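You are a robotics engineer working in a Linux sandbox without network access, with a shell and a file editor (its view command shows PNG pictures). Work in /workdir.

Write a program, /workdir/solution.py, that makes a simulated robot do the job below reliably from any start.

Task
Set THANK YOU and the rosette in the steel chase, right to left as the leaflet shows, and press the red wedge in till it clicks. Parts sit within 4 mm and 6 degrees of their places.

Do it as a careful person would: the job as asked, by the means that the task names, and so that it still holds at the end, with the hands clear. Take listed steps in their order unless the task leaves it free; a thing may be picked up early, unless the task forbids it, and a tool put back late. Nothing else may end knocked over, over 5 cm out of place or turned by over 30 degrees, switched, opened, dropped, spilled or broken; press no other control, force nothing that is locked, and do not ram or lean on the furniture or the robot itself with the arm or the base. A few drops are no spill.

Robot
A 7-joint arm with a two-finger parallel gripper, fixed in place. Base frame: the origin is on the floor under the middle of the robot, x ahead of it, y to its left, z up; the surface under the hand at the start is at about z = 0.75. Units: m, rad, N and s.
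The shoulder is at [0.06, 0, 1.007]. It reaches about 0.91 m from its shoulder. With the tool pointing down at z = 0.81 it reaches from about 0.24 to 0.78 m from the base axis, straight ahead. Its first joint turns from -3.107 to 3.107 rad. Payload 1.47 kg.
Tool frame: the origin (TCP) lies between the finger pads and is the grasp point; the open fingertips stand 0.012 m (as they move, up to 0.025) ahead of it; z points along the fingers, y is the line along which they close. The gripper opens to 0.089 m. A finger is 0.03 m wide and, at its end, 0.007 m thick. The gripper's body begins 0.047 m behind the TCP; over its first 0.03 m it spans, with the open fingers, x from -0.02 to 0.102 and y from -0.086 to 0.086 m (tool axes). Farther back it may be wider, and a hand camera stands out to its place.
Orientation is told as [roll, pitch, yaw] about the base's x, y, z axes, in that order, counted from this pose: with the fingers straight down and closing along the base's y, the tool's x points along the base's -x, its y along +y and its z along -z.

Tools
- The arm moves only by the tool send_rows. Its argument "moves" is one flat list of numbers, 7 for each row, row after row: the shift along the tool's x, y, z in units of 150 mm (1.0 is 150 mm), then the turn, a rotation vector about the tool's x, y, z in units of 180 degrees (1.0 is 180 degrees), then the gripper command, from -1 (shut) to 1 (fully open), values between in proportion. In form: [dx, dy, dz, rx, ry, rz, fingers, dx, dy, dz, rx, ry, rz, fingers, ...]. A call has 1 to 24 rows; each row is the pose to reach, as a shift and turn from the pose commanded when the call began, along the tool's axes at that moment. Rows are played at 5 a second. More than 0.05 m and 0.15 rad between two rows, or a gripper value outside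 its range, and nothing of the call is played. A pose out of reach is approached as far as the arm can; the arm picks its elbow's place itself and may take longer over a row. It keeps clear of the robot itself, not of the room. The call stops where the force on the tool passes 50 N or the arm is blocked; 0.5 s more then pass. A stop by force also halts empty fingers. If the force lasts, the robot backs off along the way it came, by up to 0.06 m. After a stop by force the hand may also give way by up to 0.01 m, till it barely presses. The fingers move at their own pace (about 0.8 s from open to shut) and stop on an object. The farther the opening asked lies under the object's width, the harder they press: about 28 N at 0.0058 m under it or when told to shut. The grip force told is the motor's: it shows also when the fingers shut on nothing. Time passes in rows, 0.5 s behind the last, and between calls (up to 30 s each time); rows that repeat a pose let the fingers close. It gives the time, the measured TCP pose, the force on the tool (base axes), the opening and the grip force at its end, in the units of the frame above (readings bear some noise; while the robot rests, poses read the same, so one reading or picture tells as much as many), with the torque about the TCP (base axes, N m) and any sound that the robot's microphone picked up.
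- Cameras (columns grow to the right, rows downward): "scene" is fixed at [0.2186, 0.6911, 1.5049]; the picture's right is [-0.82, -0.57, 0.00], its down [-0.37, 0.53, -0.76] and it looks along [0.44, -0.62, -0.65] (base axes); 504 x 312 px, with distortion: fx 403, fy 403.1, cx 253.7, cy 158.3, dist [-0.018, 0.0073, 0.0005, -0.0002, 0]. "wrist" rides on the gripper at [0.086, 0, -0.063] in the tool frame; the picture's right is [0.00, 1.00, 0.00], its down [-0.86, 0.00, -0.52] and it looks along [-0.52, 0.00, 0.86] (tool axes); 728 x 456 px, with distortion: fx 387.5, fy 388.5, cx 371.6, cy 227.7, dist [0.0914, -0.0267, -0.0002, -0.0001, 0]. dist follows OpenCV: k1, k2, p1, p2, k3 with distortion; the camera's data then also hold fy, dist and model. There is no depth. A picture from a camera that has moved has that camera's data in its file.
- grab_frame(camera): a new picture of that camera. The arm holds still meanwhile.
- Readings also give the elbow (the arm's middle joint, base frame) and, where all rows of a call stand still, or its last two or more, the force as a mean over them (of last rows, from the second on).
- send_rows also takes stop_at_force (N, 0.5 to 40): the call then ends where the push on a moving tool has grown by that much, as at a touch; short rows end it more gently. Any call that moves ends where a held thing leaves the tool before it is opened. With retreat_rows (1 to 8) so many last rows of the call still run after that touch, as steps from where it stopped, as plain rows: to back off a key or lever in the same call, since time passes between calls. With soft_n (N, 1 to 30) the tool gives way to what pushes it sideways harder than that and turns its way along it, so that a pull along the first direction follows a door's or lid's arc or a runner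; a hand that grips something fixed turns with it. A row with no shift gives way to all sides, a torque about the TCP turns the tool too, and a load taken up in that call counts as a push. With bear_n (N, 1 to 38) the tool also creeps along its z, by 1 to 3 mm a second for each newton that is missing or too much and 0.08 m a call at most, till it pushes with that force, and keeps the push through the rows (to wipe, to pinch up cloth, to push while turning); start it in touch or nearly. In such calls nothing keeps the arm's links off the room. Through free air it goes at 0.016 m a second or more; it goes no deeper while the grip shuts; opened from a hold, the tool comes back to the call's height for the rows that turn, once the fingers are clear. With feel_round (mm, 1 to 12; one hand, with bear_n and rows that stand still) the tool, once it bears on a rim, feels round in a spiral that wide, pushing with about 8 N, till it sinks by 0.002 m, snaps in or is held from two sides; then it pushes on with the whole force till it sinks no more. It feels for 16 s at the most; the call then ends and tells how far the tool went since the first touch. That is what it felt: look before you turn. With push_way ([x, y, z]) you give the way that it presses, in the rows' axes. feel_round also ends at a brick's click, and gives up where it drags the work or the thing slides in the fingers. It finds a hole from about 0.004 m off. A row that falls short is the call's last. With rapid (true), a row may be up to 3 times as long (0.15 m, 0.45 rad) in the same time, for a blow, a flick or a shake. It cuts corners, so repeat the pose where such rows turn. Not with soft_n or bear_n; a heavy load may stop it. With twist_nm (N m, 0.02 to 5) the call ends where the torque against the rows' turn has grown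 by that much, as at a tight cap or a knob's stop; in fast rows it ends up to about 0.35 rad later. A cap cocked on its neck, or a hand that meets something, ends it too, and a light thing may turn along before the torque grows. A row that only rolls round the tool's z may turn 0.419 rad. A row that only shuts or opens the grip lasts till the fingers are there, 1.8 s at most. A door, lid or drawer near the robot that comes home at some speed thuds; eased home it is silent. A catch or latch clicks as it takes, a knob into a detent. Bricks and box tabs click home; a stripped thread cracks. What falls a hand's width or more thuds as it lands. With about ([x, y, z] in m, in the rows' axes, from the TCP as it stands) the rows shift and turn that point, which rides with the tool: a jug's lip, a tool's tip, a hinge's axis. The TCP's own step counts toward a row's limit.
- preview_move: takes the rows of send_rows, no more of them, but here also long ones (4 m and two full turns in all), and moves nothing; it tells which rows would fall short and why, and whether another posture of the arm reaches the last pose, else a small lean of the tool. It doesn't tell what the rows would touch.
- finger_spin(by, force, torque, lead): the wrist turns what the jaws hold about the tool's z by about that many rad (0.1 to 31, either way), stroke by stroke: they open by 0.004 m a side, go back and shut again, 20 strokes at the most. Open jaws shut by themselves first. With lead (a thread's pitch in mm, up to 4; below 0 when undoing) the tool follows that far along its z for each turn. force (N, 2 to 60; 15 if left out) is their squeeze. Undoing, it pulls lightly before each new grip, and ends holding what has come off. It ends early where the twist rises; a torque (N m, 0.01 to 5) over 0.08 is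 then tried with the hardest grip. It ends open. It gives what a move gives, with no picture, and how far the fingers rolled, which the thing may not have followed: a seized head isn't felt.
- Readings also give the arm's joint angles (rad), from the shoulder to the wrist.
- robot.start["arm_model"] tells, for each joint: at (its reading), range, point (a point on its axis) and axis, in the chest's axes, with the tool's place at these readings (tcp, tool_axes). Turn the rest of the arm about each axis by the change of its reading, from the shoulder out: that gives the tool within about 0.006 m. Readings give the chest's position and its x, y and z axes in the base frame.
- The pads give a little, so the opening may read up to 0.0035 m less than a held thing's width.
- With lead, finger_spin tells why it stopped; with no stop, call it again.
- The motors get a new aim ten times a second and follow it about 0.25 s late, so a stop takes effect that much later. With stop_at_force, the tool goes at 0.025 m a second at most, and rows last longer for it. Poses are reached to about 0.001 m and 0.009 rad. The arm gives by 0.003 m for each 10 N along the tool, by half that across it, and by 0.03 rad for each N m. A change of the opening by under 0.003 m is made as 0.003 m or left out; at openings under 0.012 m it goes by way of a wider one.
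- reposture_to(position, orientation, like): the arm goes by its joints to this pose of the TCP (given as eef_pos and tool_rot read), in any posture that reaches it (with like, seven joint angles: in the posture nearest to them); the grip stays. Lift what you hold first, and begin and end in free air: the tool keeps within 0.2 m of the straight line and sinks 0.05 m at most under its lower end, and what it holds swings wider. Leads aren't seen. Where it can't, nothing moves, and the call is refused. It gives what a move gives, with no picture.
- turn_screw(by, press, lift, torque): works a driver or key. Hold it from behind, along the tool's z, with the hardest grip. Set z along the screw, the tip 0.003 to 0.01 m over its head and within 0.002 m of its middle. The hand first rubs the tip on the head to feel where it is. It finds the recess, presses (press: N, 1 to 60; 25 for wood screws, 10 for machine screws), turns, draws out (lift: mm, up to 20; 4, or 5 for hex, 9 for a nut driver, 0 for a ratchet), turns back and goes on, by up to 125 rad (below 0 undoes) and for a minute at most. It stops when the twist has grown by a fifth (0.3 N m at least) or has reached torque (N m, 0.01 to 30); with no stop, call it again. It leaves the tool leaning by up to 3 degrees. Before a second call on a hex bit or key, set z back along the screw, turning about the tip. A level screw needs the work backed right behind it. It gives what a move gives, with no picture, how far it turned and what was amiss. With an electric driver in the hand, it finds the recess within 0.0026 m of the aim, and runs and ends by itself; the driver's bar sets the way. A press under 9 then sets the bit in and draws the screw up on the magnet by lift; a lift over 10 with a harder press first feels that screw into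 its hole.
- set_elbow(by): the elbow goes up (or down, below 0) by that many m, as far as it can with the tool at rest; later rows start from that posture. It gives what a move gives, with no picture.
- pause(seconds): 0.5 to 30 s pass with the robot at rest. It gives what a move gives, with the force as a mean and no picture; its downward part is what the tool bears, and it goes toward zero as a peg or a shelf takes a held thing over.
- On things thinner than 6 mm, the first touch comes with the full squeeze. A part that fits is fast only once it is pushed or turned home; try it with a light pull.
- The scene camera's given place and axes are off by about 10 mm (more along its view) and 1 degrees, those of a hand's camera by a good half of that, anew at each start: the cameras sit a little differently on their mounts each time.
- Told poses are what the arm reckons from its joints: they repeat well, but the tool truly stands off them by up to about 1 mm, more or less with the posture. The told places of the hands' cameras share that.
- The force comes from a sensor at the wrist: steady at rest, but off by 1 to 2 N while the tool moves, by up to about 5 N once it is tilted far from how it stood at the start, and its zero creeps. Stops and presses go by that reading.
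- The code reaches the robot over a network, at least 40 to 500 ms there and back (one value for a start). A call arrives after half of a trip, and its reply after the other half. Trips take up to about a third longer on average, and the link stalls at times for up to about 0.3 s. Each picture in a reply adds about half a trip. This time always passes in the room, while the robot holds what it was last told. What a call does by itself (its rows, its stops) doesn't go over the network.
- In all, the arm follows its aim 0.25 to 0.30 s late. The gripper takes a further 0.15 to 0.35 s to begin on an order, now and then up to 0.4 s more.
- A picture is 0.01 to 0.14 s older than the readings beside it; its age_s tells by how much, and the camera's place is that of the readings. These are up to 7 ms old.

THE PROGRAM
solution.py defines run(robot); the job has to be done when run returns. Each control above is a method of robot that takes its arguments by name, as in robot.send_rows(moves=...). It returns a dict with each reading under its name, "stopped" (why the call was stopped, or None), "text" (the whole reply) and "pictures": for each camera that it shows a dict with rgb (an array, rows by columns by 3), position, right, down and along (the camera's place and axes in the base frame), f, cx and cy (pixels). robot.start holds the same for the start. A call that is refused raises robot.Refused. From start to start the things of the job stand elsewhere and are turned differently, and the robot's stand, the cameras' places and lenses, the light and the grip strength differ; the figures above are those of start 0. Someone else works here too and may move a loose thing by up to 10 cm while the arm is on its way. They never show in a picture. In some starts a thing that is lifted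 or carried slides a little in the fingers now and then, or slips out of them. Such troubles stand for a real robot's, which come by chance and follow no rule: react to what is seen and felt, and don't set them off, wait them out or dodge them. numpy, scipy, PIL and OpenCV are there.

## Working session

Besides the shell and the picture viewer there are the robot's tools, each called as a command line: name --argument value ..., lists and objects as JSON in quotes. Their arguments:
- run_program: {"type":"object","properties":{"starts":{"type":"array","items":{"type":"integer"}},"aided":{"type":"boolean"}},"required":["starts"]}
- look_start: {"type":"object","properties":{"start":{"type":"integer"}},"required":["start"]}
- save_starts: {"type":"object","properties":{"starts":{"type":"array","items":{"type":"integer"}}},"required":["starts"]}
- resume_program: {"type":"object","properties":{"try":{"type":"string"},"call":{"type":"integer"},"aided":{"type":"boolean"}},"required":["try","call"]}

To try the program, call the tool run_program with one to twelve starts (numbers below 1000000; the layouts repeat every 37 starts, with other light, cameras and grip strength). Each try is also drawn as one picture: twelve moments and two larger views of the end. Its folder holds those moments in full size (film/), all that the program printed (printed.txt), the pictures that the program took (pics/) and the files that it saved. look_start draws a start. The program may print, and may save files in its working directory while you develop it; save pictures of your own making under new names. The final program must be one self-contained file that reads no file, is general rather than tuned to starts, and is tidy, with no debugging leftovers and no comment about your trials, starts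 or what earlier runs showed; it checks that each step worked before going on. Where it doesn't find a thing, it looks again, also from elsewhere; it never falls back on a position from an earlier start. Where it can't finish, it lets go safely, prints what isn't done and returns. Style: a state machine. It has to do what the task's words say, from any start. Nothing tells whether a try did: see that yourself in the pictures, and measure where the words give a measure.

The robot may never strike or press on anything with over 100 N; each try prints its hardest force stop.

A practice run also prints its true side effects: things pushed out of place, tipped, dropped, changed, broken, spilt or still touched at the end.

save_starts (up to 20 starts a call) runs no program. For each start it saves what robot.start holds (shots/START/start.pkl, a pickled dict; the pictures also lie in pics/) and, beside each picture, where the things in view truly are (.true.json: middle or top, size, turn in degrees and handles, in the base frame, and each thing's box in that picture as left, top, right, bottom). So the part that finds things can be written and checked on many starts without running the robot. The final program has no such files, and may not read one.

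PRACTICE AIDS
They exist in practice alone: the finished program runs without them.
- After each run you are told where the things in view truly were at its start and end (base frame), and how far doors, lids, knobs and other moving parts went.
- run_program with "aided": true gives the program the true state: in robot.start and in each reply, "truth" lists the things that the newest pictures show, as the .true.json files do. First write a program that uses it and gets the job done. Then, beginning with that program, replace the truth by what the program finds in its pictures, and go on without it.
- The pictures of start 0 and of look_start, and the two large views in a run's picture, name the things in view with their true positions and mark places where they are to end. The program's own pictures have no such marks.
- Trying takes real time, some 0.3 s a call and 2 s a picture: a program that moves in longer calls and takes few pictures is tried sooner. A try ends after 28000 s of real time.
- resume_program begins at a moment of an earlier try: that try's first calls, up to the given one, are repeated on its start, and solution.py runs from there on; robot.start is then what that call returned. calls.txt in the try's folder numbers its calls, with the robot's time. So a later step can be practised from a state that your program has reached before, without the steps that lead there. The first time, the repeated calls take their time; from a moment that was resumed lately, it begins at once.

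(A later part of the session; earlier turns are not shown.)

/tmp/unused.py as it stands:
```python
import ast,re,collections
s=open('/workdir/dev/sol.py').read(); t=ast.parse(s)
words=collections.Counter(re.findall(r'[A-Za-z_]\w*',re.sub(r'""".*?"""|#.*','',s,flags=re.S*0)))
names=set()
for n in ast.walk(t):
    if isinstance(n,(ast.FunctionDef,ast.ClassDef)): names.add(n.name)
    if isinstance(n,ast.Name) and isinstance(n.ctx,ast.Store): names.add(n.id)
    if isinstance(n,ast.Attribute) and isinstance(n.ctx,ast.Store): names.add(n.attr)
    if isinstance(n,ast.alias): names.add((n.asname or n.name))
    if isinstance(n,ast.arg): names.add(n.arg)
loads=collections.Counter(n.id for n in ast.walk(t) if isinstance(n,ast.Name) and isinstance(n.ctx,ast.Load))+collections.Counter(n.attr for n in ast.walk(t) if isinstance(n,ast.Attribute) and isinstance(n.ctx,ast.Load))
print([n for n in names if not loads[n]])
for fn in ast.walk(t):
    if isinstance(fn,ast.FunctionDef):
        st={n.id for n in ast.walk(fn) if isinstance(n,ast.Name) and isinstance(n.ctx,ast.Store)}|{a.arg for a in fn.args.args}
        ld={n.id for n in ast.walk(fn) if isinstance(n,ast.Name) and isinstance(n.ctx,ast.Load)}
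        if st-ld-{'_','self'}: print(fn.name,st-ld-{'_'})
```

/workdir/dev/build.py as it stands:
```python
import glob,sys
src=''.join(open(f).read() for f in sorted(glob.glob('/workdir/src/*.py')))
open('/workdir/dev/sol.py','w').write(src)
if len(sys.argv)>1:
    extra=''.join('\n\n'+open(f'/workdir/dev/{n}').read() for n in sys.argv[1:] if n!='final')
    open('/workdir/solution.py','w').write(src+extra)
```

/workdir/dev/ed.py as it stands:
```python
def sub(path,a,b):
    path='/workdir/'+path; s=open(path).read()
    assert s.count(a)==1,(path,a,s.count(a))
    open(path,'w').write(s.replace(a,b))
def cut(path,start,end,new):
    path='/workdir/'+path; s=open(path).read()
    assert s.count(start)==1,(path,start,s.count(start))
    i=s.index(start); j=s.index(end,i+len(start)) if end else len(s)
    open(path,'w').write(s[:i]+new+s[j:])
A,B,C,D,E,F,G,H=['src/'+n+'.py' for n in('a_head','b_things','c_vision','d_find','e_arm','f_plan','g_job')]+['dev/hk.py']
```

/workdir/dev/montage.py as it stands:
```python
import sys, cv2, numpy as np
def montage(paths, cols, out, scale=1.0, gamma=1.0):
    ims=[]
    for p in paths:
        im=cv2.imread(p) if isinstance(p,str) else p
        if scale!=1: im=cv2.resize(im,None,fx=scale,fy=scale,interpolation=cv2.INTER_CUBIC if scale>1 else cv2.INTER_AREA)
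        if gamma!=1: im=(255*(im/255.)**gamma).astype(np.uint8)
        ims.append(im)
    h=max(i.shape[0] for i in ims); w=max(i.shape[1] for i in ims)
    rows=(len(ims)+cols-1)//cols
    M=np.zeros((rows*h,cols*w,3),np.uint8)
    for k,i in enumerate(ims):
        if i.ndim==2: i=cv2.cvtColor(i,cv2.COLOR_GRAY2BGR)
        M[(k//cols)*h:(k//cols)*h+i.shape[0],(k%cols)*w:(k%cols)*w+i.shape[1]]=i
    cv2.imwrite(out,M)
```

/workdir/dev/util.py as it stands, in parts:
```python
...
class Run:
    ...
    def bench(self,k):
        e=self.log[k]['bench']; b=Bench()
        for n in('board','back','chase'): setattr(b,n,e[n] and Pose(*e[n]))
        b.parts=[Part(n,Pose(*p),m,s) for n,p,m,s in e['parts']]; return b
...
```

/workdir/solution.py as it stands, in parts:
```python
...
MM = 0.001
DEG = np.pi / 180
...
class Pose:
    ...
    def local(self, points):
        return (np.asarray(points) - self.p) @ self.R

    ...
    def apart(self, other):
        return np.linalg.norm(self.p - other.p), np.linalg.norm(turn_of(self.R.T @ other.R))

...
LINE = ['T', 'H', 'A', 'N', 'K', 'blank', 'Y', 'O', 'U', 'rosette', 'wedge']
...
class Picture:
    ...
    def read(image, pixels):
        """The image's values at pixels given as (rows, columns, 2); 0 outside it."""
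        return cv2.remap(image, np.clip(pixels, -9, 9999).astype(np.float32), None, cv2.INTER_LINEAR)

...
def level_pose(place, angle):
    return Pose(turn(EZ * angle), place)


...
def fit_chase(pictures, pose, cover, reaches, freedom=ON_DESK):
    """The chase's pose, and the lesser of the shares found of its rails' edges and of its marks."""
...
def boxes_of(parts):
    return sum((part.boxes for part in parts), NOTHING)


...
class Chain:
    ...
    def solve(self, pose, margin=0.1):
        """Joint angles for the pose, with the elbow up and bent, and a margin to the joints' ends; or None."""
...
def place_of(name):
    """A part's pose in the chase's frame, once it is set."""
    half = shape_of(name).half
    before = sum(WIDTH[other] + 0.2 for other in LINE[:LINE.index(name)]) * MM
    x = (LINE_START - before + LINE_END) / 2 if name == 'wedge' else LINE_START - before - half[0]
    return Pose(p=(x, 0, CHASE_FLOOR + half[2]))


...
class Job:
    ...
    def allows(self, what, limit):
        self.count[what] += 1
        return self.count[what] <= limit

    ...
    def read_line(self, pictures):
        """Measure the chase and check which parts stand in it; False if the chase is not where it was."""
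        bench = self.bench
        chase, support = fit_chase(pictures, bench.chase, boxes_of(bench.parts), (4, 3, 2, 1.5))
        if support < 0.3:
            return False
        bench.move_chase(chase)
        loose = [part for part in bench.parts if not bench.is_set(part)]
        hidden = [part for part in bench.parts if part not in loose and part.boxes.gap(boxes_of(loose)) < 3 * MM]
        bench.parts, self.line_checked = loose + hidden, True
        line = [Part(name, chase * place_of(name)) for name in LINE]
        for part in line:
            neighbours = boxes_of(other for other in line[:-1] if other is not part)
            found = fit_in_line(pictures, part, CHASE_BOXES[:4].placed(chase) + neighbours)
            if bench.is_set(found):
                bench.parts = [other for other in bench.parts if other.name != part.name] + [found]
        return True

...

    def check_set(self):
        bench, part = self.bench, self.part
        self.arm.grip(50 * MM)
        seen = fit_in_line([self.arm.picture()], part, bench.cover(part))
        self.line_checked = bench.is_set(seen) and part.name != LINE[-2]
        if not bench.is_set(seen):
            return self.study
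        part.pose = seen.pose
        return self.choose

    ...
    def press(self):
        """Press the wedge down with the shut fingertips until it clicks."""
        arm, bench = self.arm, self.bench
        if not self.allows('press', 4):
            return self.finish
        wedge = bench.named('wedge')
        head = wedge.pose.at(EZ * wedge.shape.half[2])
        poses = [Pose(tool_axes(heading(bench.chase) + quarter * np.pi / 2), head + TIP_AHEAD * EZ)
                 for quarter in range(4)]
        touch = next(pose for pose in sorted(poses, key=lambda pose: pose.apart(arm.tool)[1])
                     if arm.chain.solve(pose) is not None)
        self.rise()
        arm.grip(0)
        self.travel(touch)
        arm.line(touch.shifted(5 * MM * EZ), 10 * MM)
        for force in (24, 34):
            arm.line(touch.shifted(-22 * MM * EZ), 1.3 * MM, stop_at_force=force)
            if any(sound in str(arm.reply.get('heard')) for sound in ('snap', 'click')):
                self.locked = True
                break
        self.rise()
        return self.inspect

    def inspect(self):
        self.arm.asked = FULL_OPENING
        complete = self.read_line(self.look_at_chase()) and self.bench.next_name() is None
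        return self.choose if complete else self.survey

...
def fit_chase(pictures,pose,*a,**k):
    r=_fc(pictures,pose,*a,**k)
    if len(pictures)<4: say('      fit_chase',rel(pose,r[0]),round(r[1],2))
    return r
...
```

```bash
cd /workdir/dev; cat > /tmp/e.py <<'E'
from ed import *
sub(G,'''        bench = self.bench
        chase, support = fit_chase(pictures, bench.chase, boxes_of(bench.parts), (4, 3, 2, 1.5))
''','''        bench = self.bench
        if not pictures:
            return False
        chase, support = fit_chase(pictures, bench.chase, boxes_of(bench.parts), (4, 3, 2, 1.5))
''')
sub(G,'''        if not self.allows('press', 4):
            return self.finish
        wedge =''','''        wedge =''')
sub(G,'''        touch = next(pose for pose in sorted(poses, key=lambda pose: pose.apart(arm.tool)[1])
                     if arm.chain.solve(pose) is not None)
''','''        touch = min((pose for pose in poses if arm.chain.solve(pose) is not None),
                    key=lambda pose: pose.apart(arm.tool)[1], default=None)
        if touch is None or not self.allows('press', 4):
            return self.finish
''')
sub(G,'''    def check_set(self):
''','''    def check_set(self):
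        """See whether the part just let go stands in its place."""
''')
sub(G,'''    def inspect(self):
''','''    def inspect(self):
        """Read the line once more, after the press."""
''')
E
PYTHONPATH=. python3 /tmp/e.py; python3 build.py final; python3 /tmp/unused.py; cd ..; wc solution.py; grep -nE "open\(|pickle|truth|print\(|import " solution.py; python3 -c "import ast;ast.parse(open('solution.py').read())"; md5sum solution.py; python3 -c "print([(s,s%37) for s in (3016,3054,3093,3131,3170,3208,3247,3285,3323,3362,3400,3439)])"
```

```text
['__getitem__', '__init__', '_', '__add__', '__mul__']
 1895 11120 90332 solution.py
8:import itertools
9:from collections import Counter
10:from dataclasses import dataclass, replace
11:from functools import cached_property, lru_cache
13:import cv2
14:import numpy as np
15:from scipy.linalg import block_diag
16:from scipy.optimize import least_squares
17:from scipy.spatial.transform import Rotation
1886:            print('Not done: the hand could not be taken clear.')
1889:            print('Not done: not seen set in the chase: ' + ', '.join(missing) + '.')
1891:            print('Not done: the wedge has not clicked home.')
277f68fd2c79ec0e2d59df2d9f2e1361  solution.py
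[(3016, 19), (3054, 20), (3093, 22), (3131, 23), (3170, 25), (3208, 26), (3247, 28), (3285, 29), (3323, 30), (3362, 32), (3400, 33), (3439, 35)]
```

run_program --starts '[3016,3054,3093,3131,3170,3208,3247,3285,3323,3362,3400,3439]'

```text
start 3016: the program ran to its end; ended at 668 s after 334 calls; force stops 0; side effects: none; picture: runs/027_start3016/film.png
truly, at the start (base frame, m): steel chase middle [0.475, -0.003, 0.757], turned -95.0 degrees; letter t block middle [0.642, -0.142, 0.77], turned 171.0 degrees; letter h block middle [0.699, -0.062, 0.77], turned -60.0 degrees; letter a block middle [0.693, 0.056, 0.77], turned -90.0 degrees; letter n block middle [0.727, -0.195, 0.762], turned -19.0 degrees; letter k block middle [0.693, -0.1, 0.77], turned -90.0 degrees; blank space block middle [0.582, -0.118, 0.768], turned 13.0 degrees; letter y block middle [0.58, 0.099, 0.766], turned -141.0 degrees; letter o block middle [0.628, 0.097, 0.762], turned 97.0 degrees; letter u block middle [0.687, -0.141, 0.77], turned 156.0 degrees; rosette block middle [0.58, -0.033, 0.77], turned -142.0 degrees; locking wedge middle [0.66, -0.209, 0.762], turned -85.0 degrees; invoice middle [0.605, -0.277, 0.75], its own corners [[0.497, -0.206, 0.75], [0.502, -0.354, 0.75], [0.712, -0.348, 0.75], [0.707, -0.2, 0.75]], 100% lying open; letter s block middle [0.637, -0.048, 0.77], turned -90.0 degrees; type board middle [0.637, -0.048, 0.755], turned -90.0 degrees; phrase stamp middle [0.63, -0.435, 0.794], turned -95.0 degrees
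truly, at the end (base frame, m): steel chase middle [0.475, -0.003, 0.757], turned -95.0 degrees; letter t block middle [0.466, -0.105, 0.766], turned -95.0 degrees; letter h block middle [0.468, -0.086, 0.766], turned -95.0 degrees; letter a block middle [0.47, -0.065, 0.766], turned -95.0 degrees; letter n block middle [0.472, -0.045, 0.766], turned -95.0 degrees; letter k block middle [0.473, -0.025, 0.766], turned -95.0 degrees; blank space block middle [0.475, -0.009, 0.764], turned -95.0 degrees; letter y block middle [0.477, 0.007, 0.766], turned -95.0 degrees; letter o block middle [0.478, 0.028, 0.766], turned 86.0 degrees; letter u block middle [0.48, 0.048, 0.766], turned -94.0 degrees; rosette block middle [0.481, 0.072, 0.766], turned -95.0 degrees; locking wedge middle [0.484, 0.097, 0.772], turned -95.0 degrees; letter r block middle [0.637, 0.004, 0.77], turned -90.0 degrees; letter s block middle [0.637, -0.048, 0.77], turned -90.0 degrees; type board middle [0.637, -0.048, 0.755], turned -90.0 degrees; letter e block middle [0.693, 0.004, 0.77], turned -90.0 degrees
truly, parts that move: red ink pad lid turns from 0 (shut) to 125 (open) degrees: -0 at the start, -0 to -0 on the way, -0 at the end

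start 3054: the program ran to its end; ended at 634 s after 336 calls; force stops 0; side effects: none; picture: runs/027_start3054/film.png
truly, at the start (base frame, m): steel chase middle [0.476, 0.127, 0.757], turned 90.0 degrees; letter t block middle [0.642, 0.038, 0.77], turned 11.0 degrees; letter h block middle [0.693, 0.102, 0.77], turned -90.0 degrees; letter a block middle [0.701, 0.194, 0.77], turned -54.0 degrees; letter n block middle [0.693, -0.002, 0.77], turned -90.0 degrees; letter k block middle [0.693, 0.05, 0.77], turned -90.0 degrees; blank space block middle [0.581, 0.102, 0.768], turned -90.0 degrees; letter y block middle [0.583, 0.233, 0.77], turned -40.0 degrees; letter o block middle [0.637, 0.206, 0.77], turned -90.0 degrees; letter u block middle [0.629, -0.054, 0.76], turned -85.0 degrees; rosette block middle [0.594, 0.155, 0.77], turned 90.0 degrees; locking wedge middle [0.568, 0.034, 0.768], turned -70.0 degrees; letter s block middle [0.637, 0.102, 0.77], turned -90.0 degrees; invoice middle [0.605, -0.125, 0.75], its own corners [[0.496, -0.057, 0.75], [0.504, -0.204, 0.75], [0.714, -0.194, 0.75], [0.706, -0.046, 0.75]], 100% lying open; type board middle [0.637, 0.102, 0.755], turned -90.0 degrees; letter r block middle [0.637, 0.154, 0.77], turned -90.0 degrees
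truly, at the end (base frame, m): steel chase middle [0.476, 0.128, 0.757], turned 90.0 degrees; letter t block middle [0.476, 0.23, 0.766], turned 90.0 degrees; letter h block middle [0.476, 0.211, 0.766], turned 90.0 degrees; letter a block middle [0.475, 0.19, 0.766], turned 90.0 degrees; letter n block middle [0.476, 0.17, 0.766], turned 90.0 degrees; letter k block middle [0.475, 0.15, 0.766], turned 90.0 degrees; blank space block middle [0.475, 0.134, 0.764], turned -90.0 degrees; letter y block middle [0.475, 0.118, 0.766], turned 90.0 degrees; letter o block middle [0.476, 0.097, 0.766], turned 90.0 degrees; letter u block middle [0.476, 0.077, 0.766], turned 90.0 degrees; rosette block middle [0.475, 0.053, 0.766], turned 90.0 degrees; locking wedge middle [0.475, 0.027, 0.772], turned -90.0 degrees; letter s block middle [0.637, 0.102, 0.77], turned -90.0 degrees; letter r block middle [0.637, 0.154, 0.77], turned -90.0 degrees; type board middle [0.637, 0.102, 0.755], turned -90.0 degrees; letter e block middle [0.693, 0.154, 0.77], turned -90.0 degrees
truly, parts that move: red ink pad lid turns from 0 (shut) to 125 (open) degrees: -0 at the start, -0 to -0 on the way, -0 at the end; phrase stamp wheel turns from 0 (shut) to 270 (open) degrees: 0 at the start, 0 to 0 on the way, 0 at the end

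start 3093: the program ran to its end; ended at 583 s after 331 calls; force stops 0; side effects: none; picture: runs/027_start3093/film.png
truly, at the start (base frame, m): steel chase middle [0.45, 0.076, 0.757], turned -107.0 degrees; letter t block middle [0.669, -0.095, 0.762], turned -8.0 degrees; letter h block middle [0.693, 0.052, 0.77], turned -90.0 degrees; letter a block middle [0.695, 0.168, 0.77], turned 20.0 degrees; letter n block middle [0.693, -0.052, 0.77], turned -90.0 degrees; letter k block middle [0.693, 0.0, 0.77], turned -90.0 degrees; blank space block middle [0.577, 0.0, 0.768], turned 157.0 degrees; letter y block middle [0.585, 0.214, 0.76], turned 84.0 degrees; letter o block middle [0.637, 0.156, 0.77], turned -90.0 degrees; letter u block middle [0.634, -0.018, 0.77], turned 22.0 degrees; rosette block middle [0.583, 0.078, 0.77], turned 81.0 degrees; locking wedge middle [0.576, -0.101, 0.76], turned 71.0 degrees; letter r block middle [0.637, 0.104, 0.77], turned -90.0 degrees; stamped sheet middle [0.672, 0.31, 0.75], its own corners [[0.524, 0.416, 0.75], [0.523, 0.206, 0.75], [0.82, 0.204, 0.75], [0.821, 0.414, 0.75]], 100% lying open; letter s block middle [0.637, 0.052, 0.77], turned -90.0 degrees; type board middle [0.637, 0.052, 0.755], turned -90.0 degrees
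truly, at the end (base frame, m): steel chase middle [0.45, 0.076, 0.757], turned -107.0 degrees; letter t block middle [0.419, -0.021, 0.766], turned -107.0 degrees; letter h block middle [0.426, -0.003, 0.766], turned -107.0 degrees; letter a block middle [0.432, 0.017, 0.766], turned -107.0 degrees; letter n block middle [0.438, 0.036, 0.766], turned -107.0 degrees; letter k block middle [0.444, 0.055, 0.766], turned -107.0 degrees; blank space block middle [0.449, 0.071, 0.764], turned -107.0 degrees; letter y block middle [0.454, 0.086, 0.766], turned -107.0 degrees; letter o block middle [0.46, 0.107, 0.766], turned 73.0 degrees; letter u block middle [0.466, 0.126, 0.766], turned -107.0 degrees; rosette block middle [0.473, 0.149, 0.766], turned 73.0 degrees; locking wedge middle [0.481, 0.172, 0.772], turned -107.0 degrees; letter r block middle [0.637, 0.104, 0.77], turned -90.0 degrees; letter s block middle [0.637, 0.052, 0.77], turned -90.0 degrees; type board middle [0.637, 0.052, 0.755], turned -90.0 degrees; letter e block middle [0.693, 0.104, 0.77], turned -90.0 degrees
truly, parts that move: red ink pad lid turns from 0 (shut) to 125 (open) degrees: -0 at the start, -0 to -0 on the way, -0 at the end; phrase stamp wheel turns from 0 (shut) to 270 (open) degrees: 0 at the start, 0 to 0 on the way, 0 at the end

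start 3131: the program ran to its end; ended at 658 s after 341 calls; force stops 0; side effects: none; picture: runs/027_start3131/film.png
truly, at the start (base frame, m): steel chase middle [0.499, 0.082, 0.757], turned -76.0 degrees; letter t block middle [0.675, -0.019, 0.771], turned 180.0 degrees; letter h block middle [0.749, 0.043, 0.77], turned -91.0 degrees; letter a block middle [0.75, 0.165, 0.77], turned 169.0 degrees; letter n block middle [0.747, -0.061, 0.77], turned -91.0 degrees; letter k block middle [0.748, -0.009, 0.77], turned -91.0 degrees; blank space block middle [0.645, -0.072, 0.768], turned 12.0 degrees; letter y block middle [0.639, 0.148, 0.77], turned -91.0 degrees; letter o block middle [0.694, 0.147, 0.77], turned -91.0 degrees; letter u block middle [0.625, -0.002, 0.77], turned 162.0 degrees; rosette block middle [0.647, 0.048, 0.77], turned 2.0 degrees; locking wedge middle [0.71, -0.1, 0.765], turned -84.0 degrees; letter r block middle [0.694, 0.096, 0.77], turned -91.0 degrees; stamped sheet middle [0.722, 0.309, 0.75], its own corners [[0.574, 0.415, 0.75], [0.573, 0.205, 0.75], [0.87, 0.204, 0.75], [0.871, 0.414, 0.75]], 100% lying open
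truly, at the end (base frame, m): steel chase middle [0.499, 0.082, 0.757], turned -76.0 degrees; letter t block middle [0.524, -0.017, 0.766], turned -76.0 degrees; letter h block middle [0.52, 0.001, 0.766], turned -76.0 degrees; letter a block middle [0.515, 0.021, 0.766], turned -76.0 degrees; letter n block middle [0.51, 0.041, 0.766], turned -76.0 degrees; letter k block middle [0.505, 0.06, 0.766], turned -76.0 degrees; blank space block middle [0.501, 0.076, 0.764], turned -76.0 degrees; letter y block middle [0.497, 0.091, 0.766], turned -76.0 degrees; letter o block middle [0.491, 0.111, 0.766], turned 104.0 degrees; letter u block middle [0.487, 0.131, 0.766], turned -77.0 degrees; rosette block middle [0.481, 0.154, 0.766], turned 104.0 degrees; locking wedge middle [0.475, 0.179, 0.772], turned 104.0 degrees; letter r block middle [0.694, 0.096, 0.77], turned -91.0 degrees; letter s block middle [0.693, 0.044, 0.77], turned -91.0 degrees; type board middle [0.693, 0.044, 0.755], turned -91.0 degrees; letter e block middle [0.75, 0.095, 0.77], turned -91.0 degrees
truly, parts that move: red ink pad lid turns from 0 (shut) to 125 (open) degrees: -0 at the start, -0 to -0 on the way, -0 at the end

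start 3170: the program ran to its end; ended at 635 s after 351 calls; force stops 0; side effects: none; picture: runs/027_start3170/film.png
truly, at the start (base frame, m): steel chase middle [0.471, 0.114, 0.757], turned 82.0 degrees; letter t block middle [0.637, -0.05, 0.77], turned -90.0 degrees; letter h block middle [0.693, 0.002, 0.77], turned -90.0 degrees; letter a block middle [0.701, 0.092, 0.77], turned 179.0 degrees; letter n block middle [0.693, -0.102, 0.77], turned -90.0 degrees; letter k block middle [0.693, -0.05, 0.77], turned -90.0 degrees; blank space block middle [0.581, -0.053, 0.768], turned 126.0 degrees; letter y block middle [0.677, 0.163, 0.76], turned 75.0 degrees; letter o block middle [0.637, 0.106, 0.77], turned -90.0 degrees; letter u block middle [0.627, -0.144, 0.766], turned -48.0 degrees; rosette block middle [0.574, 0.031, 0.77], turned -38.0 degrees; locking wedge middle [0.581, -0.102, 0.776], turned -90.0 degrees; letter s block middle [0.637, 0.002, 0.77], turned -90.0 degrees; letter r block middle [0.637, 0.054, 0.77], turned -90.0 degrees; type board middle [0.637, 0.002, 0.755], turned -90.0 degrees; letter e block middle [0.693, 0.054, 0.77], turned -90.0 degrees
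truly, at the end (base frame, m): steel chase middle [0.471, 0.114, 0.757], turned 82.0 degrees; letter t block middle [0.485, 0.215, 0.766], turned 82.0 degrees; letter h block middle [0.483, 0.196, 0.766], turned 82.0 degrees; letter a block middle [0.479, 0.175, 0.766], turned 82.0 degrees; letter n block middle [0.477, 0.155, 0.766], turned 82.0 degrees; letter k block middle [0.474, 0.135, 0.766], turned 82.0 degrees; blank space block middle [0.472, 0.119, 0.764], turned 82.0 degrees; letter y block middle [0.47, 0.103, 0.766], turned 82.0 degrees; letter o block middle [0.467, 0.082, 0.766], turned -98.0 degrees; letter u block middle [0.464, 0.061, 0.766], turned 82.0 degrees; rosette block middle [0.461, 0.038, 0.766], turned 82.0 degrees; locking wedge middle [0.458, 0.014, 0.772], turned -98.0 degrees; letter r block middle [0.637, 0.054, 0.77], turned -90.0 degrees; letter s block middle [0.637, 0.002, 0.77], turned -90.0 degrees; type board middle [0.637, 0.002, 0.755], turned -90.0 degrees; letter e block middle [0.693, 0.054, 0.77], turned -90.0 degrees
truly, parts that move: red ink pad lid turns from 0 (shut) to 125 (open) degrees: -0 at the start, -0 to -0 on the way, -0 at the end

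start 3208: the program ran to its end; ended at 610 s after 339 calls; force stops 0; side effects: none; picture: runs/027_start3208/film.png
truly, at the start (base frame, m): steel chase middle [0.511, -0.01, 0.757], turned 72.0 degrees; letter t block middle [0.687, -0.05, 0.77], turned -90.0 degrees; letter h block middle [0.749, -0.015, 0.77], turned -167.0 degrees; letter a block middle [0.743, 0.106, 0.77], turned -90.0 degrees; letter n block middle [0.743, -0.102, 0.77], turned -90.0 degrees; letter k block middle [0.738, -0.063, 0.77], turned -9.0 degrees; blank space block middle [0.632, -0.037, 0.768], turned -178.0 degrees; letter y block middle [0.633, 0.042, 0.77], turned -26.0 degrees; letter o block middle [0.687, 0.106, 0.77], turned -90.0 degrees; letter u block middle [0.687, -0.102, 0.77], turned -90.0 degrees; rosette block middle [0.655, 0.151, 0.766], turned -137.0 degrees; locking wedge middle [0.629, -0.129, 0.768], turned -77.0 degrees
truly, at the end (base frame, m): steel chase middle [0.511, -0.01, 0.757], turned 72.0 degrees; letter t block middle [0.543, 0.087, 0.766], turned 72.0 degrees; letter h block middle [0.536, 0.069, 0.766], turned 72.0 degrees; letter a block middle [0.53, 0.05, 0.766], turned 72.0 degrees; letter n block middle [0.524, 0.03, 0.766], turned 72.0 degrees; letter k block middle [0.518, 0.011, 0.766], turned 72.0 degrees; blank space block middle [0.513, -0.004, 0.764], turned 72.0 degrees; letter y block middle [0.508, -0.019, 0.766], turned 72.0 degrees; letter o block middle [0.502, -0.039, 0.766], turned -108.0 degrees; letter u block middle [0.495, -0.058, 0.766], turned 72.0 degrees; rosette block middle [0.488, -0.081, 0.766], turned 72.0 degrees; locking wedge middle [0.48, -0.106, 0.772], turned -109.0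 degrees; letter s block middle [0.687, 0.002, 0.77], turned -90.0 degrees; type board middle [0.687, 0.002, 0.755], turned -90.0 degrees; letter r block middle [0.687, 0.054, 0.77], turned -90.0 degrees; invoice middle [0.655, -0.225, 0.75], its own corners [[0.546, -0.157, 0.75], [0.554, -0.305, 0.75], [0.764, -0.294, 0.75], [0.756, -0.146, 0.75]], 100% lying open
truly, parts that move: red ink pad lid turns from 0 (shut) to 125 (open) degrees: -0 at the start, -0 to -0 on the way, -0 at the end

start 3247: the program ran to its end; ended at 560 s after 306 calls; force stops 0; side effects: none; picture: runs/027_start3247/film.png
truly, at the start (base frame, m): steel chase middle [0.511, 0.021, 0.757], turned -93.0 degrees; letter t block middle [0.674, -0.112, 0.77], turned -171.0 degrees; letter h block middle [0.743, 0.002, 0.77], turned -90.0 degrees; letter a block middle [0.743, 0.106, 0.77], turned -90.0 degrees; letter n block middle [0.727, -0.145, 0.762], turned -179.0 degrees; letter k block middle [0.743, -0.05, 0.77], turned -90.0 degrees; blank space block middle [0.627, 0.146, 0.764], turned -154.0 degrees; letter y block middle [0.631, 0.106, 0.77], turned -90.0 degrees; letter o block middle [0.636, 0.056, 0.77], turned -118.0 degrees; letter u block middle [0.688, 0.102, 0.77], turned -132.0 degrees; rosette block middle [0.629, -0.037, 0.77], turned 105.0 degrees; locking wedge middle [0.631, -0.102, 0.776], turned -90.0 degrees; letter s block middle [0.687, 0.002, 0.77], turned -90.0 degrees; type board middle [0.687, 0.002, 0.755], turned -90.0 degrees; letter r block middle [0.687, 0.054, 0.77], turned -90.0 degrees; invoice middle [0.655, -0.225, 0.75], its own corners [[0.546, -0.157, 0.75], [0.554, -0.305, 0.75], [0.764, -0.294,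 0.75], [0.756, -0.146, 0.75]], 100% lying open
truly, at the end (base frame, m): steel chase middle [0.511, 0.021, 0.757], turned -93.0 degrees; letter t block middle [0.506, -0.081, 0.766], turned -93.0 degrees; letter h block middle [0.507, -0.062, 0.766], turned -93.0 degrees; letter a block middle [0.508, -0.042, 0.766], turned -93.0 degrees; letter n block middle [0.509, -0.021, 0.766], turned -93.0 degrees; letter k block middle [0.51, -0.001, 0.766], turned -93.0 degrees; blank space block middle [0.51, 0.015, 0.764], turned -93.0 degrees; letter y block middle [0.512, 0.031, 0.766], turned -93.0 degrees; letter o block middle [0.513, 0.051, 0.766], turned 87.0 degrees; letter u block middle [0.514, 0.072, 0.766], turned -93.0 degrees; rosette block middle [0.515, 0.096, 0.766], turned 87.0 degrees; locking wedge middle [0.516, 0.121, 0.772], turned 88.0 degrees; letter r block middle [0.687, 0.054, 0.77], turned -90.0 degrees; letter s block middle [0.687, 0.002, 0.77], turned -90.0 degrees; type board middle [0.687, 0.002, 0.755], turned -90.0 degrees; letter e block middle [0.743, 0.054, 0.77], turned -90.0 degrees
truly, parts that move: red ink pad lid turns from 0 (shut) to 125 (open) degrees: -0 at the start, -0 to -0 on the way, -0 at the end

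start 3285: the program ran to its end; ended at 584 s after 323 calls; force stops 0; side effects: none; picture: runs/027_start3285/film.png
truly, at the start (base frame, m): steel chase middle [0.444, -0.03, 0.757], turned 122.0 degrees; letter t block middle [0.571, -0.135, 0.77], turned 143.0 degrees; letter h block middle [0.693, -0.048, 0.77], turned -90.0 degrees; letter a block middle [0.693, 0.056, 0.77], turned -90.0 degrees; letter n block middle [0.712, -0.167, 0.772], turned 142.0 degrees; letter k block middle [0.693, -0.1, 0.77], turned -90.0 degrees; blank space block middle [0.59, -0.091, 0.768], turned 104.0 degrees; letter y block middle [0.581, 0.056, 0.77], turned -90.0 degrees; letter o block middle [0.607, 0.104, 0.762], turned -148.0 degrees; letter u block middle [0.637, -0.152, 0.77], turned -90.0 degrees; rosette block middle [0.581, 0.004, 0.77], turned -90.0 degrees; locking wedge middle [0.57, -0.176, 0.768], turned -101.0 degrees; letter r block middle [0.637, 0.004, 0.77], turned -90.0 degrees; letter s block middle [0.637, -0.048, 0.77], turned -90.0 degrees; type board middle [0.637, -0.048, 0.755], turned -90.0 degrees; letter e block middle [0.693, 0.004, 0.77], turned -90.0 degrees
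truly, at the end (base frame, m): steel chase middle [0.444, -0.03, 0.757], turned 122.0 degrees; letter t block middle [0.39, 0.057, 0.766], turned 122.0 degrees; letter h block middle [0.4, 0.04, 0.766], turned 122.0 degrees; letter a block middle [0.411, 0.023, 0.766], turned 122.0 degrees; letter n block middle [0.422, 0.005, 0.766], turned 122.0 degrees; letter k block middle [0.432, -0.011, 0.766], turned 122.0 degrees; blank space block middle [0.441, -0.025, 0.764], turned -58.0 degrees; letter y block middle [0.45, -0.038, 0.766], turned 122.0 degrees; letter o block middle [0.46, -0.056, 0.766], turned 122.0 degrees; letter u block middle [0.47, -0.074, 0.766], turned 122.0 degrees; rosette block middle [0.484, -0.093, 0.766], turned -58.0 degrees; locking wedge middle [0.497, -0.116, 0.772], turned 122.0 degrees; letter s block middle [0.637, -0.048, 0.77], turned -90.0 degrees; type board middle [0.637, -0.048, 0.755], turned -90.0 degrees; letter r block middle [0.637, 0.004, 0.77], turned -90.0 degrees; letter e block middle [0.693, 0.004, 0.77], turned -90.0 degrees
truly, parts that move: red ink pad lid turns from 0 (shut) to 125 (open) degrees: -0 at the start, -0 to -0 on the way, -0 at the end; phrase stamp wheel turns from 0 (shut) to 270 (open) degrees: 0 at the start, 0 to 0 on the way, 0 at the end

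start 3323: the program ran to its end; ended at 714 s after 373 calls; force stops 0; side effects: none; picture: runs/027_start3323/film.png
truly, at the start (base frame, m): steel chase middle [0.449, 0.039, 0.757], turned -80.0 degrees; letter t block middle [0.571, -0.017, 0.77], turned 49.0 degrees; letter h block middle [0.693, 0.052, 0.77], turned -90.0 degrees; letter a block middle [0.693, 0.156, 0.77], turned -90.0 degrees; letter n block middle [0.693, -0.052, 0.77], turned -90.0 degrees; letter k block middle [0.693, 0.0, 0.77], turned -90.0 degrees; blank space block middle [0.587, 0.025, 0.768], turned 25.0 degrees; letter y block middle [0.581, 0.156, 0.77], turned -90.0 degrees; letter o block middle [0.633, 0.201, 0.765], turned -26.0 degrees; letter u block middle [0.637, -0.052, 0.77], turned -90.0 degrees; rosette block middle [0.65, -0.099, 0.765], turned 111.0 degrees; locking wedge middle [0.595, -0.093, 0.764], turned -90.0 degrees; invoice middle [0.607, -0.174, 0.75], its own corners [[0.499, -0.105, 0.75], [0.505, -0.253, 0.75], [0.714, -0.244, 0.75], [0.709, -0.096, 0.75]], 100% lying open; rocker blotter middle [0.53, -0.365, 0.778], turned -84.0 degrees; phrase stamp middle [0.63, -0.335, 0.794], turned -95.0 degrees; phrase stamp wheel middle [0.63, -0.339, 0.762], turned to 0.0 degrees (shut 0.0, open 270.0)
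truly, at the end (base frame, m): steel chase middle [0.449, 0.039, 0.757], turned -80.0 degrees; letter t block middle [0.465, -0.062, 0.766], turned -80.0 degrees; letter h block middle [0.463, -0.043, 0.766], turned -80.0 degrees; letter a block middle [0.459, -0.023, 0.766], turned -80.0 degrees; letter n block middle [0.456, -0.003, 0.766], turned -80.0 degrees; letter k block middle [0.452, 0.018, 0.766], turned -80.0 degrees; blank space block middle [0.449, 0.034, 0.764], turned 100.0 degrees; letter y block middle [0.446, 0.05, 0.766], turned -80.0 degrees; letter o block middle [0.443, 0.07, 0.766], turned 100.0 degrees; letter u block middle [0.439, 0.09, 0.766], turned -80.0 degrees; rosette block middle [0.436, 0.114, 0.766], turned -80.0 degrees; locking wedge middle [0.431, 0.138, 0.772], turned -80.0 degrees; letter r block middle [0.637, 0.104, 0.77], turned -90.0 degrees; letter s block middle [0.637, 0.052, 0.77], turned -90.0 degrees; type board middle [0.637, 0.052, 0.755], turned -90.0 degrees; letter e block middle [0.693, 0.104, 0.77], turned -90.0 degrees
truly, parts that move: phrase stamp wheel turns from 0 (shut) to 270 (open) degrees: 0 at the start, 0 to 0 on the way, 0 at the end; red ink pad lid turns from 0 (shut) to 125 (open) degrees: -0 at the start, -0 to -0 on the way, -0 at the end

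start 3362: the program ran to its end; ended at 733 s after 359 calls; force stops 0; side effects: none; picture: runs/027_start3362/film.png
truly, at the start (base frame, m): steel chase middle [0.46, 0.145, 0.757], turned -99.0 degrees; letter t block middle [0.646, 0.116, 0.77], turned 56.0 degrees; letter h block middle [0.693, 0.152, 0.77], turned -90.0 degrees; letter a block middle [0.693, 0.256, 0.77], turned -90.0 degrees; letter n block middle [0.707, -0.013, 0.76], turned 10.0 degrees; letter k block middle [0.693, 0.1, 0.77], turned -90.0 degrees; blank space block middle [0.568, 0.125, 0.768], turned -144.0 degrees; letter y block middle [0.613, 0.302, 0.762], turned -17.0 degrees; letter o block middle [0.637, 0.256, 0.77], turned -90.0 degrees; letter u block middle [0.637, 0.021, 0.77], turned -145.0 degrees; rosette block middle [0.581, 0.204, 0.77], turned -90.0 degrees; locking wedge middle [0.593, 0.007, 0.764], turned -100.0 degrees; rocker blotter middle [0.53, -0.265, 0.778], turned -84.0 degrees; phrase stamp middle [0.63, -0.235, 0.794], turned -95.0 degrees; phrase stamp wheel middle [0.63, -0.239, 0.762], turned to 0.0 degrees (shut 0.0, open 270.0); invoice middle [0.602, -0.077, 0.75], its own corners [[0.493, -0.009, 0.75], [0.502, -0.157, 0.75], [0.712, -0.144, 0.75], [0.703, 0.004, 0.75]], 100% lying open
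truly, at the end (base frame, m): steel chase middle [0.461, 0.144, 0.757], turned -99.0 degrees; letter t block middle [0.444, 0.044, 0.766], turned -99.0 degrees; letter h block middle [0.447, 0.062, 0.766], turned -99.0 degrees; letter a block middle [0.451, 0.083, 0.766], turned -99.0 degrees; letter n block middle [0.454, 0.103, 0.766], turned -99.0 degrees; letter k block middle [0.458, 0.123, 0.766], turned -99.0 degrees; blank space block middle [0.46, 0.138, 0.764], turned 81.0 degrees; letter y block middle [0.462, 0.154, 0.766], turned -99.0 degrees; letter o block middle [0.465, 0.174, 0.766], turned -99.0 degrees; letter u block middle [0.468, 0.195, 0.766], turned -99.0 degrees; rosette block middle [0.472, 0.218, 0.766], turned 81.0 degrees; locking wedge middle [0.476, 0.244, 0.772], turned 81.0 degrees; letter r block middle [0.637, 0.204, 0.77], turned -90.0 degrees; letter s block middle [0.637, 0.152, 0.77], turned -90.0 degrees; type board middle [0.637, 0.152, 0.755], turned -90.0 degrees; letter e block middle [0.693, 0.204, 0.77], turned -90.0 degrees
truly, parts that move: phrase stamp wheel turns from 0 (shut) to 270 (open) degrees: 0 at the start, 0 to 0 on the way, 0 at the end; red ink pad lid turns from 0 (shut) to 125 (open) degrees: -0 at the start, -0 to -0 on the way, -0 at the end; pre-inked stamp top slides from 0 (shut) to 8 (open) mm: -0 at the start, -0 to -0 on the way, -0 at the end

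start 3400: the program ran to its end; ended at 619 s after 332 calls; force stops 0; side effects: none; picture: runs/027_start3400/film.png
truly, at the start (base frame, m): steel chase middle [0.479, 0.063, 0.757], turned -98.0 degrees; letter t block middle [0.581, 0.061, 0.77], turned 170.0 degrees; letter h block middle [0.693, 0.052, 0.77], turned -90.0 degrees; letter a block middle [0.692, 0.139, 0.77], turned 115.0 degrees; letter n block middle [0.693, -0.052, 0.77], turned -90.0 degrees; letter k block middle [0.69, 0.018, 0.77], turned -86.0 degrees; blank space block middle [0.611, 0.208, 0.756], turned -93.0 degrees; letter y block middle [0.581, 0.156, 0.77], turned -90.0 degrees; letter o block middle [0.592, 0.119, 0.77], turned 99.0 degrees; letter u block middle [0.58, 0.009, 0.77], turned 2.0 degrees; rosette block middle [0.653, 0.2, 0.765], turned -78.0 degrees; locking wedge middle [0.581, -0.052, 0.776], turned -90.0 degrees; letter s block middle [0.637, 0.052, 0.77], turned -90.0 degrees; letter r block middle [0.637, 0.104, 0.77], turned -90.0 degrees; type board middle [0.637, 0.052, 0.755], turned -90.0 degrees; letter e block middle [0.693, 0.104, 0.77], turned -90.0 degrees
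truly, at the end (base frame, m): steel chase middle [0.479, 0.063, 0.757], turned -98.0 degrees; letter t block middle [0.465, -0.038, 0.766], turned -98.0 degrees; letter h block middle [0.468, -0.019, 0.766], turned -98.0 degrees; letter a block middle [0.471, 0.001, 0.766], turned -98.0 degrees; letter n block middle [0.474, 0.021, 0.766], turned -98.0 degrees; letter k block middle [0.476, 0.041, 0.766], turned -98.0 degrees; blank space block middle [0.479, 0.057, 0.764], turned -98.0 degrees; letter y block middle [0.481, 0.073, 0.766], turned -98.0 degrees; letter o block middle [0.484, 0.093, 0.766], turned 82.0 degrees; letter u block middle [0.487, 0.114, 0.766], turned -98.0 degrees; rosette block middle [0.49, 0.137, 0.766], turned -98.0 degrees; locking wedge middle [0.494, 0.163, 0.772], turned -98.0 degrees; letter r block middle [0.637, 0.104, 0.77], turned -90.0 degrees; letter s block middle [0.637, 0.052, 0.77], turned -90.0 degrees; type board middle [0.637, 0.052, 0.755], turned -90.0 degrees; letter e block middle [0.693, 0.104, 0.77], turned -90.0 degrees
truly, parts that move: red ink pad lid turns from 0 (shut) to 125 (open) degrees: -0 at the start, -0 to -0 on the way, -0 at the end

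start 3439: the program ran to its end; ended at 719 s after 369 calls; force stops 0; side effects: none; picture: runs/027_start3439/film.png
truly, at the start (base frame, m): steel chase middle [0.462, 0.126, 0.757], turned -86.0 degrees; letter t block middle [0.643, 0.299, 0.765], turned 17.0 degrees; letter h block middle [0.744, 0.117, 0.76], turned -177.0 degrees; letter a block middle [0.693, 0.256, 0.77], turned -90.0 degrees; letter n block middle [0.693, 0.048, 0.77], turned -90.0 degrees; letter k block middle [0.693, 0.1, 0.77], turned -90.0 degrees; blank space block middle [0.598, 0.063, 0.768], turned -12.0 degrees; letter y block middle [0.581, 0.256, 0.77], turned -90.0 degrees; letter o block middle [0.637, 0.256, 0.77], turned -90.0 degrees; letter u block middle [0.642, 0.083, 0.77], turned -141.0 degrees; rosette block middle [0.581, 0.204, 0.77], turned -90.0 degrees; locking wedge middle [0.644, 0.02, 0.768], turned -103.0 degrees; rocker blotter middle [0.53, -0.265, 0.778], turned -84.0 degrees; phrase stamp middle [0.63, -0.235, 0.794], turned -95.0 degrees; phrase stamp wheel middle [0.63, -0.239, 0.762], turned to 0.0 degrees (shut 0.0, open 270.0); seal press lever middle [0.57, -0.513, 0.832], turned to -0.0 degrees (shut 0.0, open 31.0)
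truly, at the end (base frame, m): steel chase middle [0.462, 0.126, 0.757], turned -86.0 degrees; letter t block middle [0.468, 0.024, 0.766], turned -86.0 degrees; letter h block middle [0.468, 0.043, 0.766], turned -86.0 degrees; letter a block middle [0.466, 0.064, 0.766], turned -86.0 degrees; letter n block middle [0.465, 0.085, 0.766], turned -86.0 degrees; letter k block middle [0.463, 0.105, 0.766], turned -86.0 degrees; blank space block middle [0.462, 0.121, 0.764], turned -86.0 degrees; letter y block middle [0.462, 0.137, 0.766], turned -86.0 degrees; letter o block middle [0.461, 0.157, 0.766], turned -86.0 degrees; letter u block middle [0.459, 0.178, 0.766], turned -86.0 degrees; rosette block middle [0.457, 0.201, 0.766], turned 94.0 degrees; locking wedge middle [0.456, 0.226, 0.772], turned 94.0 degrees; letter r block middle [0.637, 0.204, 0.77], turned -90.0 degrees; letter s block middle [0.637, 0.152, 0.77], turned -90.0 degrees; type board middle [0.637, 0.152, 0.755], turned -90.0 degrees; letter e block middle [0.693, 0.204, 0.77], turned -90.0 degrees
truly, parts that move: phrase stamp wheel turns from 0 (shut) to 270 (open) degrees: 0 at the start, 0 to 0 on the way, 0 at the end; seal press lever turns from 0 (shut) to 31 (open) degrees: -0 at the start, -0 to -0 on the way, -0 at the end; red ink pad lid turns from 0 (shut) to 125 (open) degrees: -0 at the start, -0 to -0 on the way, -0 at the end
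```

```bash
cd /workdir/runs; ls 027_start3323; head -c 600 027_start3323/printed.txt; head -5 027_start3323/calls.txt; grep -il "left the tool" 027_*/* 2>/dev/null; for d in 027_*; do echo -n "${d#027_start}:$(ls $d/pics/*wrist.png | wc -l)p/$(grep -c pause $d/calls.txt)w/$(grep -c reposture $d/calls.txt)r "; done; ls 027_start3323/pics | tail -4; cat 027_start3323/pics/$(ls 027_start3323/pics | tail -2 | head -1) | head -c 700
```

```text
calls.txt
film
film.png
pics
printed.txt
solution.py
1 1.8 s set_elbow
2 6.7 s send_rows
3 8.4 s send_rows
4 8.6 s grab_frame
5 11.5 s send_rows
3016:69p/22w/0r 3054:70p/23w/0r 3093:69p/22w/0r 3131:74p/23w/0r 3170:80p/23w/0r 3208:75p/22w/0r 3247:64p/22w/0r 3285:68p/22w/1r 3323:78p/23w/0r 3362:71p/22w/0r 3400:69p/22w/0r 3439:81p/23w/0r 414_wrist.json
414_wrist.png
417_wrist.json
417_wrist.png
{"position": [0.4822, 0.0714, 0.9996], "right": [-0.3281, -0.9446, 0.0027], "down": [-0.927, 0.3224, 0.1919], "along": [-0.1822, 0.0604, -0.9814], "f": 387.5, "cx": 371.6, "cy": 227.7, "fy": 388.5, "dist": [0.0914, -0.0267, -0.0002, -0.0001, 0], "model": "radial", "age_s": 0.023}
```

View /workdir/runs/027_start3439/film.png

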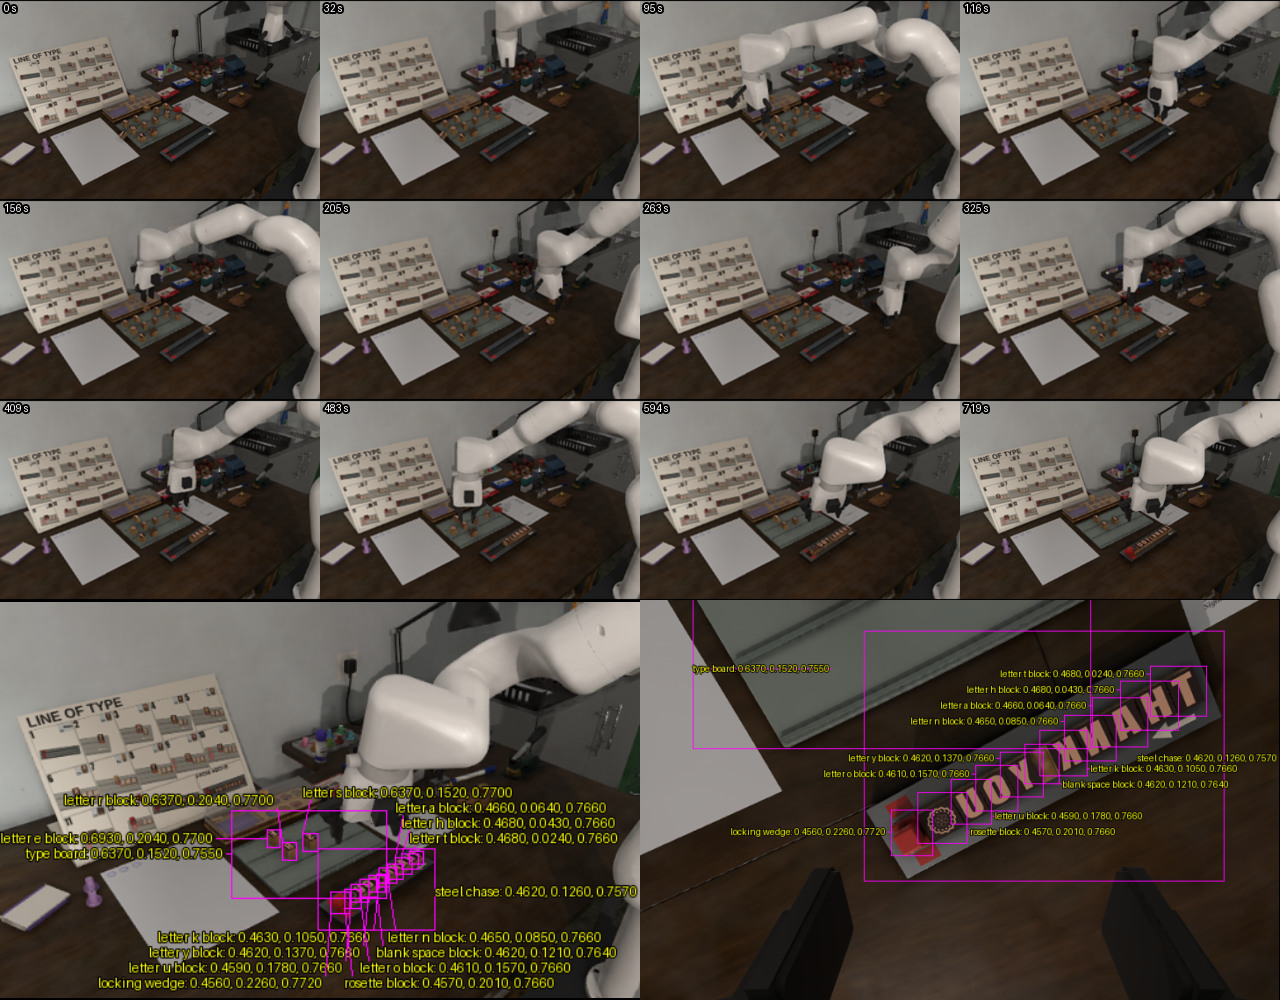

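```bash
cd /workdir/dev; cat > t31.py <<'E'
from util import *
D={3016:"475 -3 -95|466 -105 468 -86 470 -65 472 -45 473 -25 475 -9 477 7 478 28 480 48 481 72 484 97",
3054:"476 128 90|476 230 476 211 475 190 476 170 475 150 475 134 475 118 476 97 476 77 475 53 475 27",
3093:"450 76 -107|419 -21 426 -3 432 17 438 36 444 55 449 71 454 86 460 107 466 126 473 149 481 172",
3131:"499 82 -76|524 -17 520 1 515 21 510 41 505 60 501 76 497 91 491 111 487 131 481 154 475 179",
3170:"471 114 82|485 215 483 196 479 175 477 155 474 135 472 119 470 103 467 82 464 61 461 38 458 14",
3208:"511 -10 72|543 87 536 69 530 50 524 30 518 11 513 -4 508 -19 502 -39 495 -58 488 -81 480 -106",
3247:"511 21 -93|506 -81 507 -62 508 -42 509 -21 510 -1 510 15 512 31 513 51 514 72 515 96 516 121",
3285:"444 -30 122|390 57 400 40 411 23 422 5 432 -11 441 -25 450 -38 460 -56 470 -74 484 -93 497 -116",
3323:"449 39 -80|465 -62 463 -43 459 -23 456 -3 452 18 449 34 446 50 443 70 439 90 436 114 431 138",
3362:"461 144 -99|444 44 447 62 451 83 454 103 458 123 460 138 462 154 465 174 468 195 472 218 476 244",
3400:"479 63 -98|465 -38 468 -19 471 1 474 21 476 41 479 57 481 73 484 93 487 114 490 137 494 163",
3439:"462 126 -86|468 24 468 43 466 64 465 85 463 105 462 121 462 137 461 157 459 178 457 201 456 226"}
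for s,v in D.items():
    c,p=[np.array(x.split(),float) for x in v.split('|')]; C=level_pose(np.r_[c[:2]*MM,0],c[2]*DEG)
    d=[np.linalg.norm((C.local(np.r_[q*MM,0])-place_of(n).p)[:2])*1e3 for n,q in zip(LINE,p.reshape(-1,2))]
    L=[l.split() for l in open(f'/workdir/runs/027_start{s}/calls.txt')]
    # measure_hold's pause is followed by a picture; recover's by a move
    slips=[L[k][1] for k in range(len(L)-1) if L[k][3]=='pause' and L[k+1][3]!='grab_frame']
    print(s,f'max off {max(d):.1f} mm ({LINE[int(np.argmax(d))]})','recoveries at',slips)
E
python3 t31.py; cmp /workdir/solution.py /workdir/runs/027_start3016/solution.py && echo same; cat /workdir/runs/027_*/printed.txt | wc -c
```

```text
3016 max off 1.4 mm (Y) recoveries at []
3054 max off 1.4 mm (rosette) recoveries at []
3093 max off 1.7 mm (wedge) recoveries at []
3131 max off 1.9 mm (U) recoveries at []
3170 max off 1.2 mm (U) recoveries at ['359.3']
3208 max off 1.7 mm (U) recoveries at []
3247 max off 1.6 mm (O) recoveries at []
3285 max off 1.8 mm (U) recoveries at []
3323 max off 1.8 mm (T) recoveries at ['613.7']
3362 max off 1.5 mm (O) recoveries at []
3400 max off 1.4 mm (O) recoveries at []
3439 max off 1.3 mm (O) recoveries at []
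same
0
```

```bash
cd /workdir; md5sum solution.py; wc -l solution.py; ls; ls -d */027* 2>/dev/null; find . -maxdepth 3 -name "*3170*" -o -maxdepth 3 -name "*3323*" | head
```

```text
277f68fd2c79ec0e2d59df2d9f2e1361  solution.py
1895 solution.py
dev
pics
runs
shots
solution.py
src
start0
runs/027_start3016
runs/027_start3054
runs/027_start3093
runs/027_start3131
runs/027_start3170
runs/027_start3208
runs/027_start3247
runs/027_start3285
runs/027_start3323
runs/027_start3362
runs/027_start3400
runs/027_start3439
./runs/027_start3170
./runs/027_start3323
```

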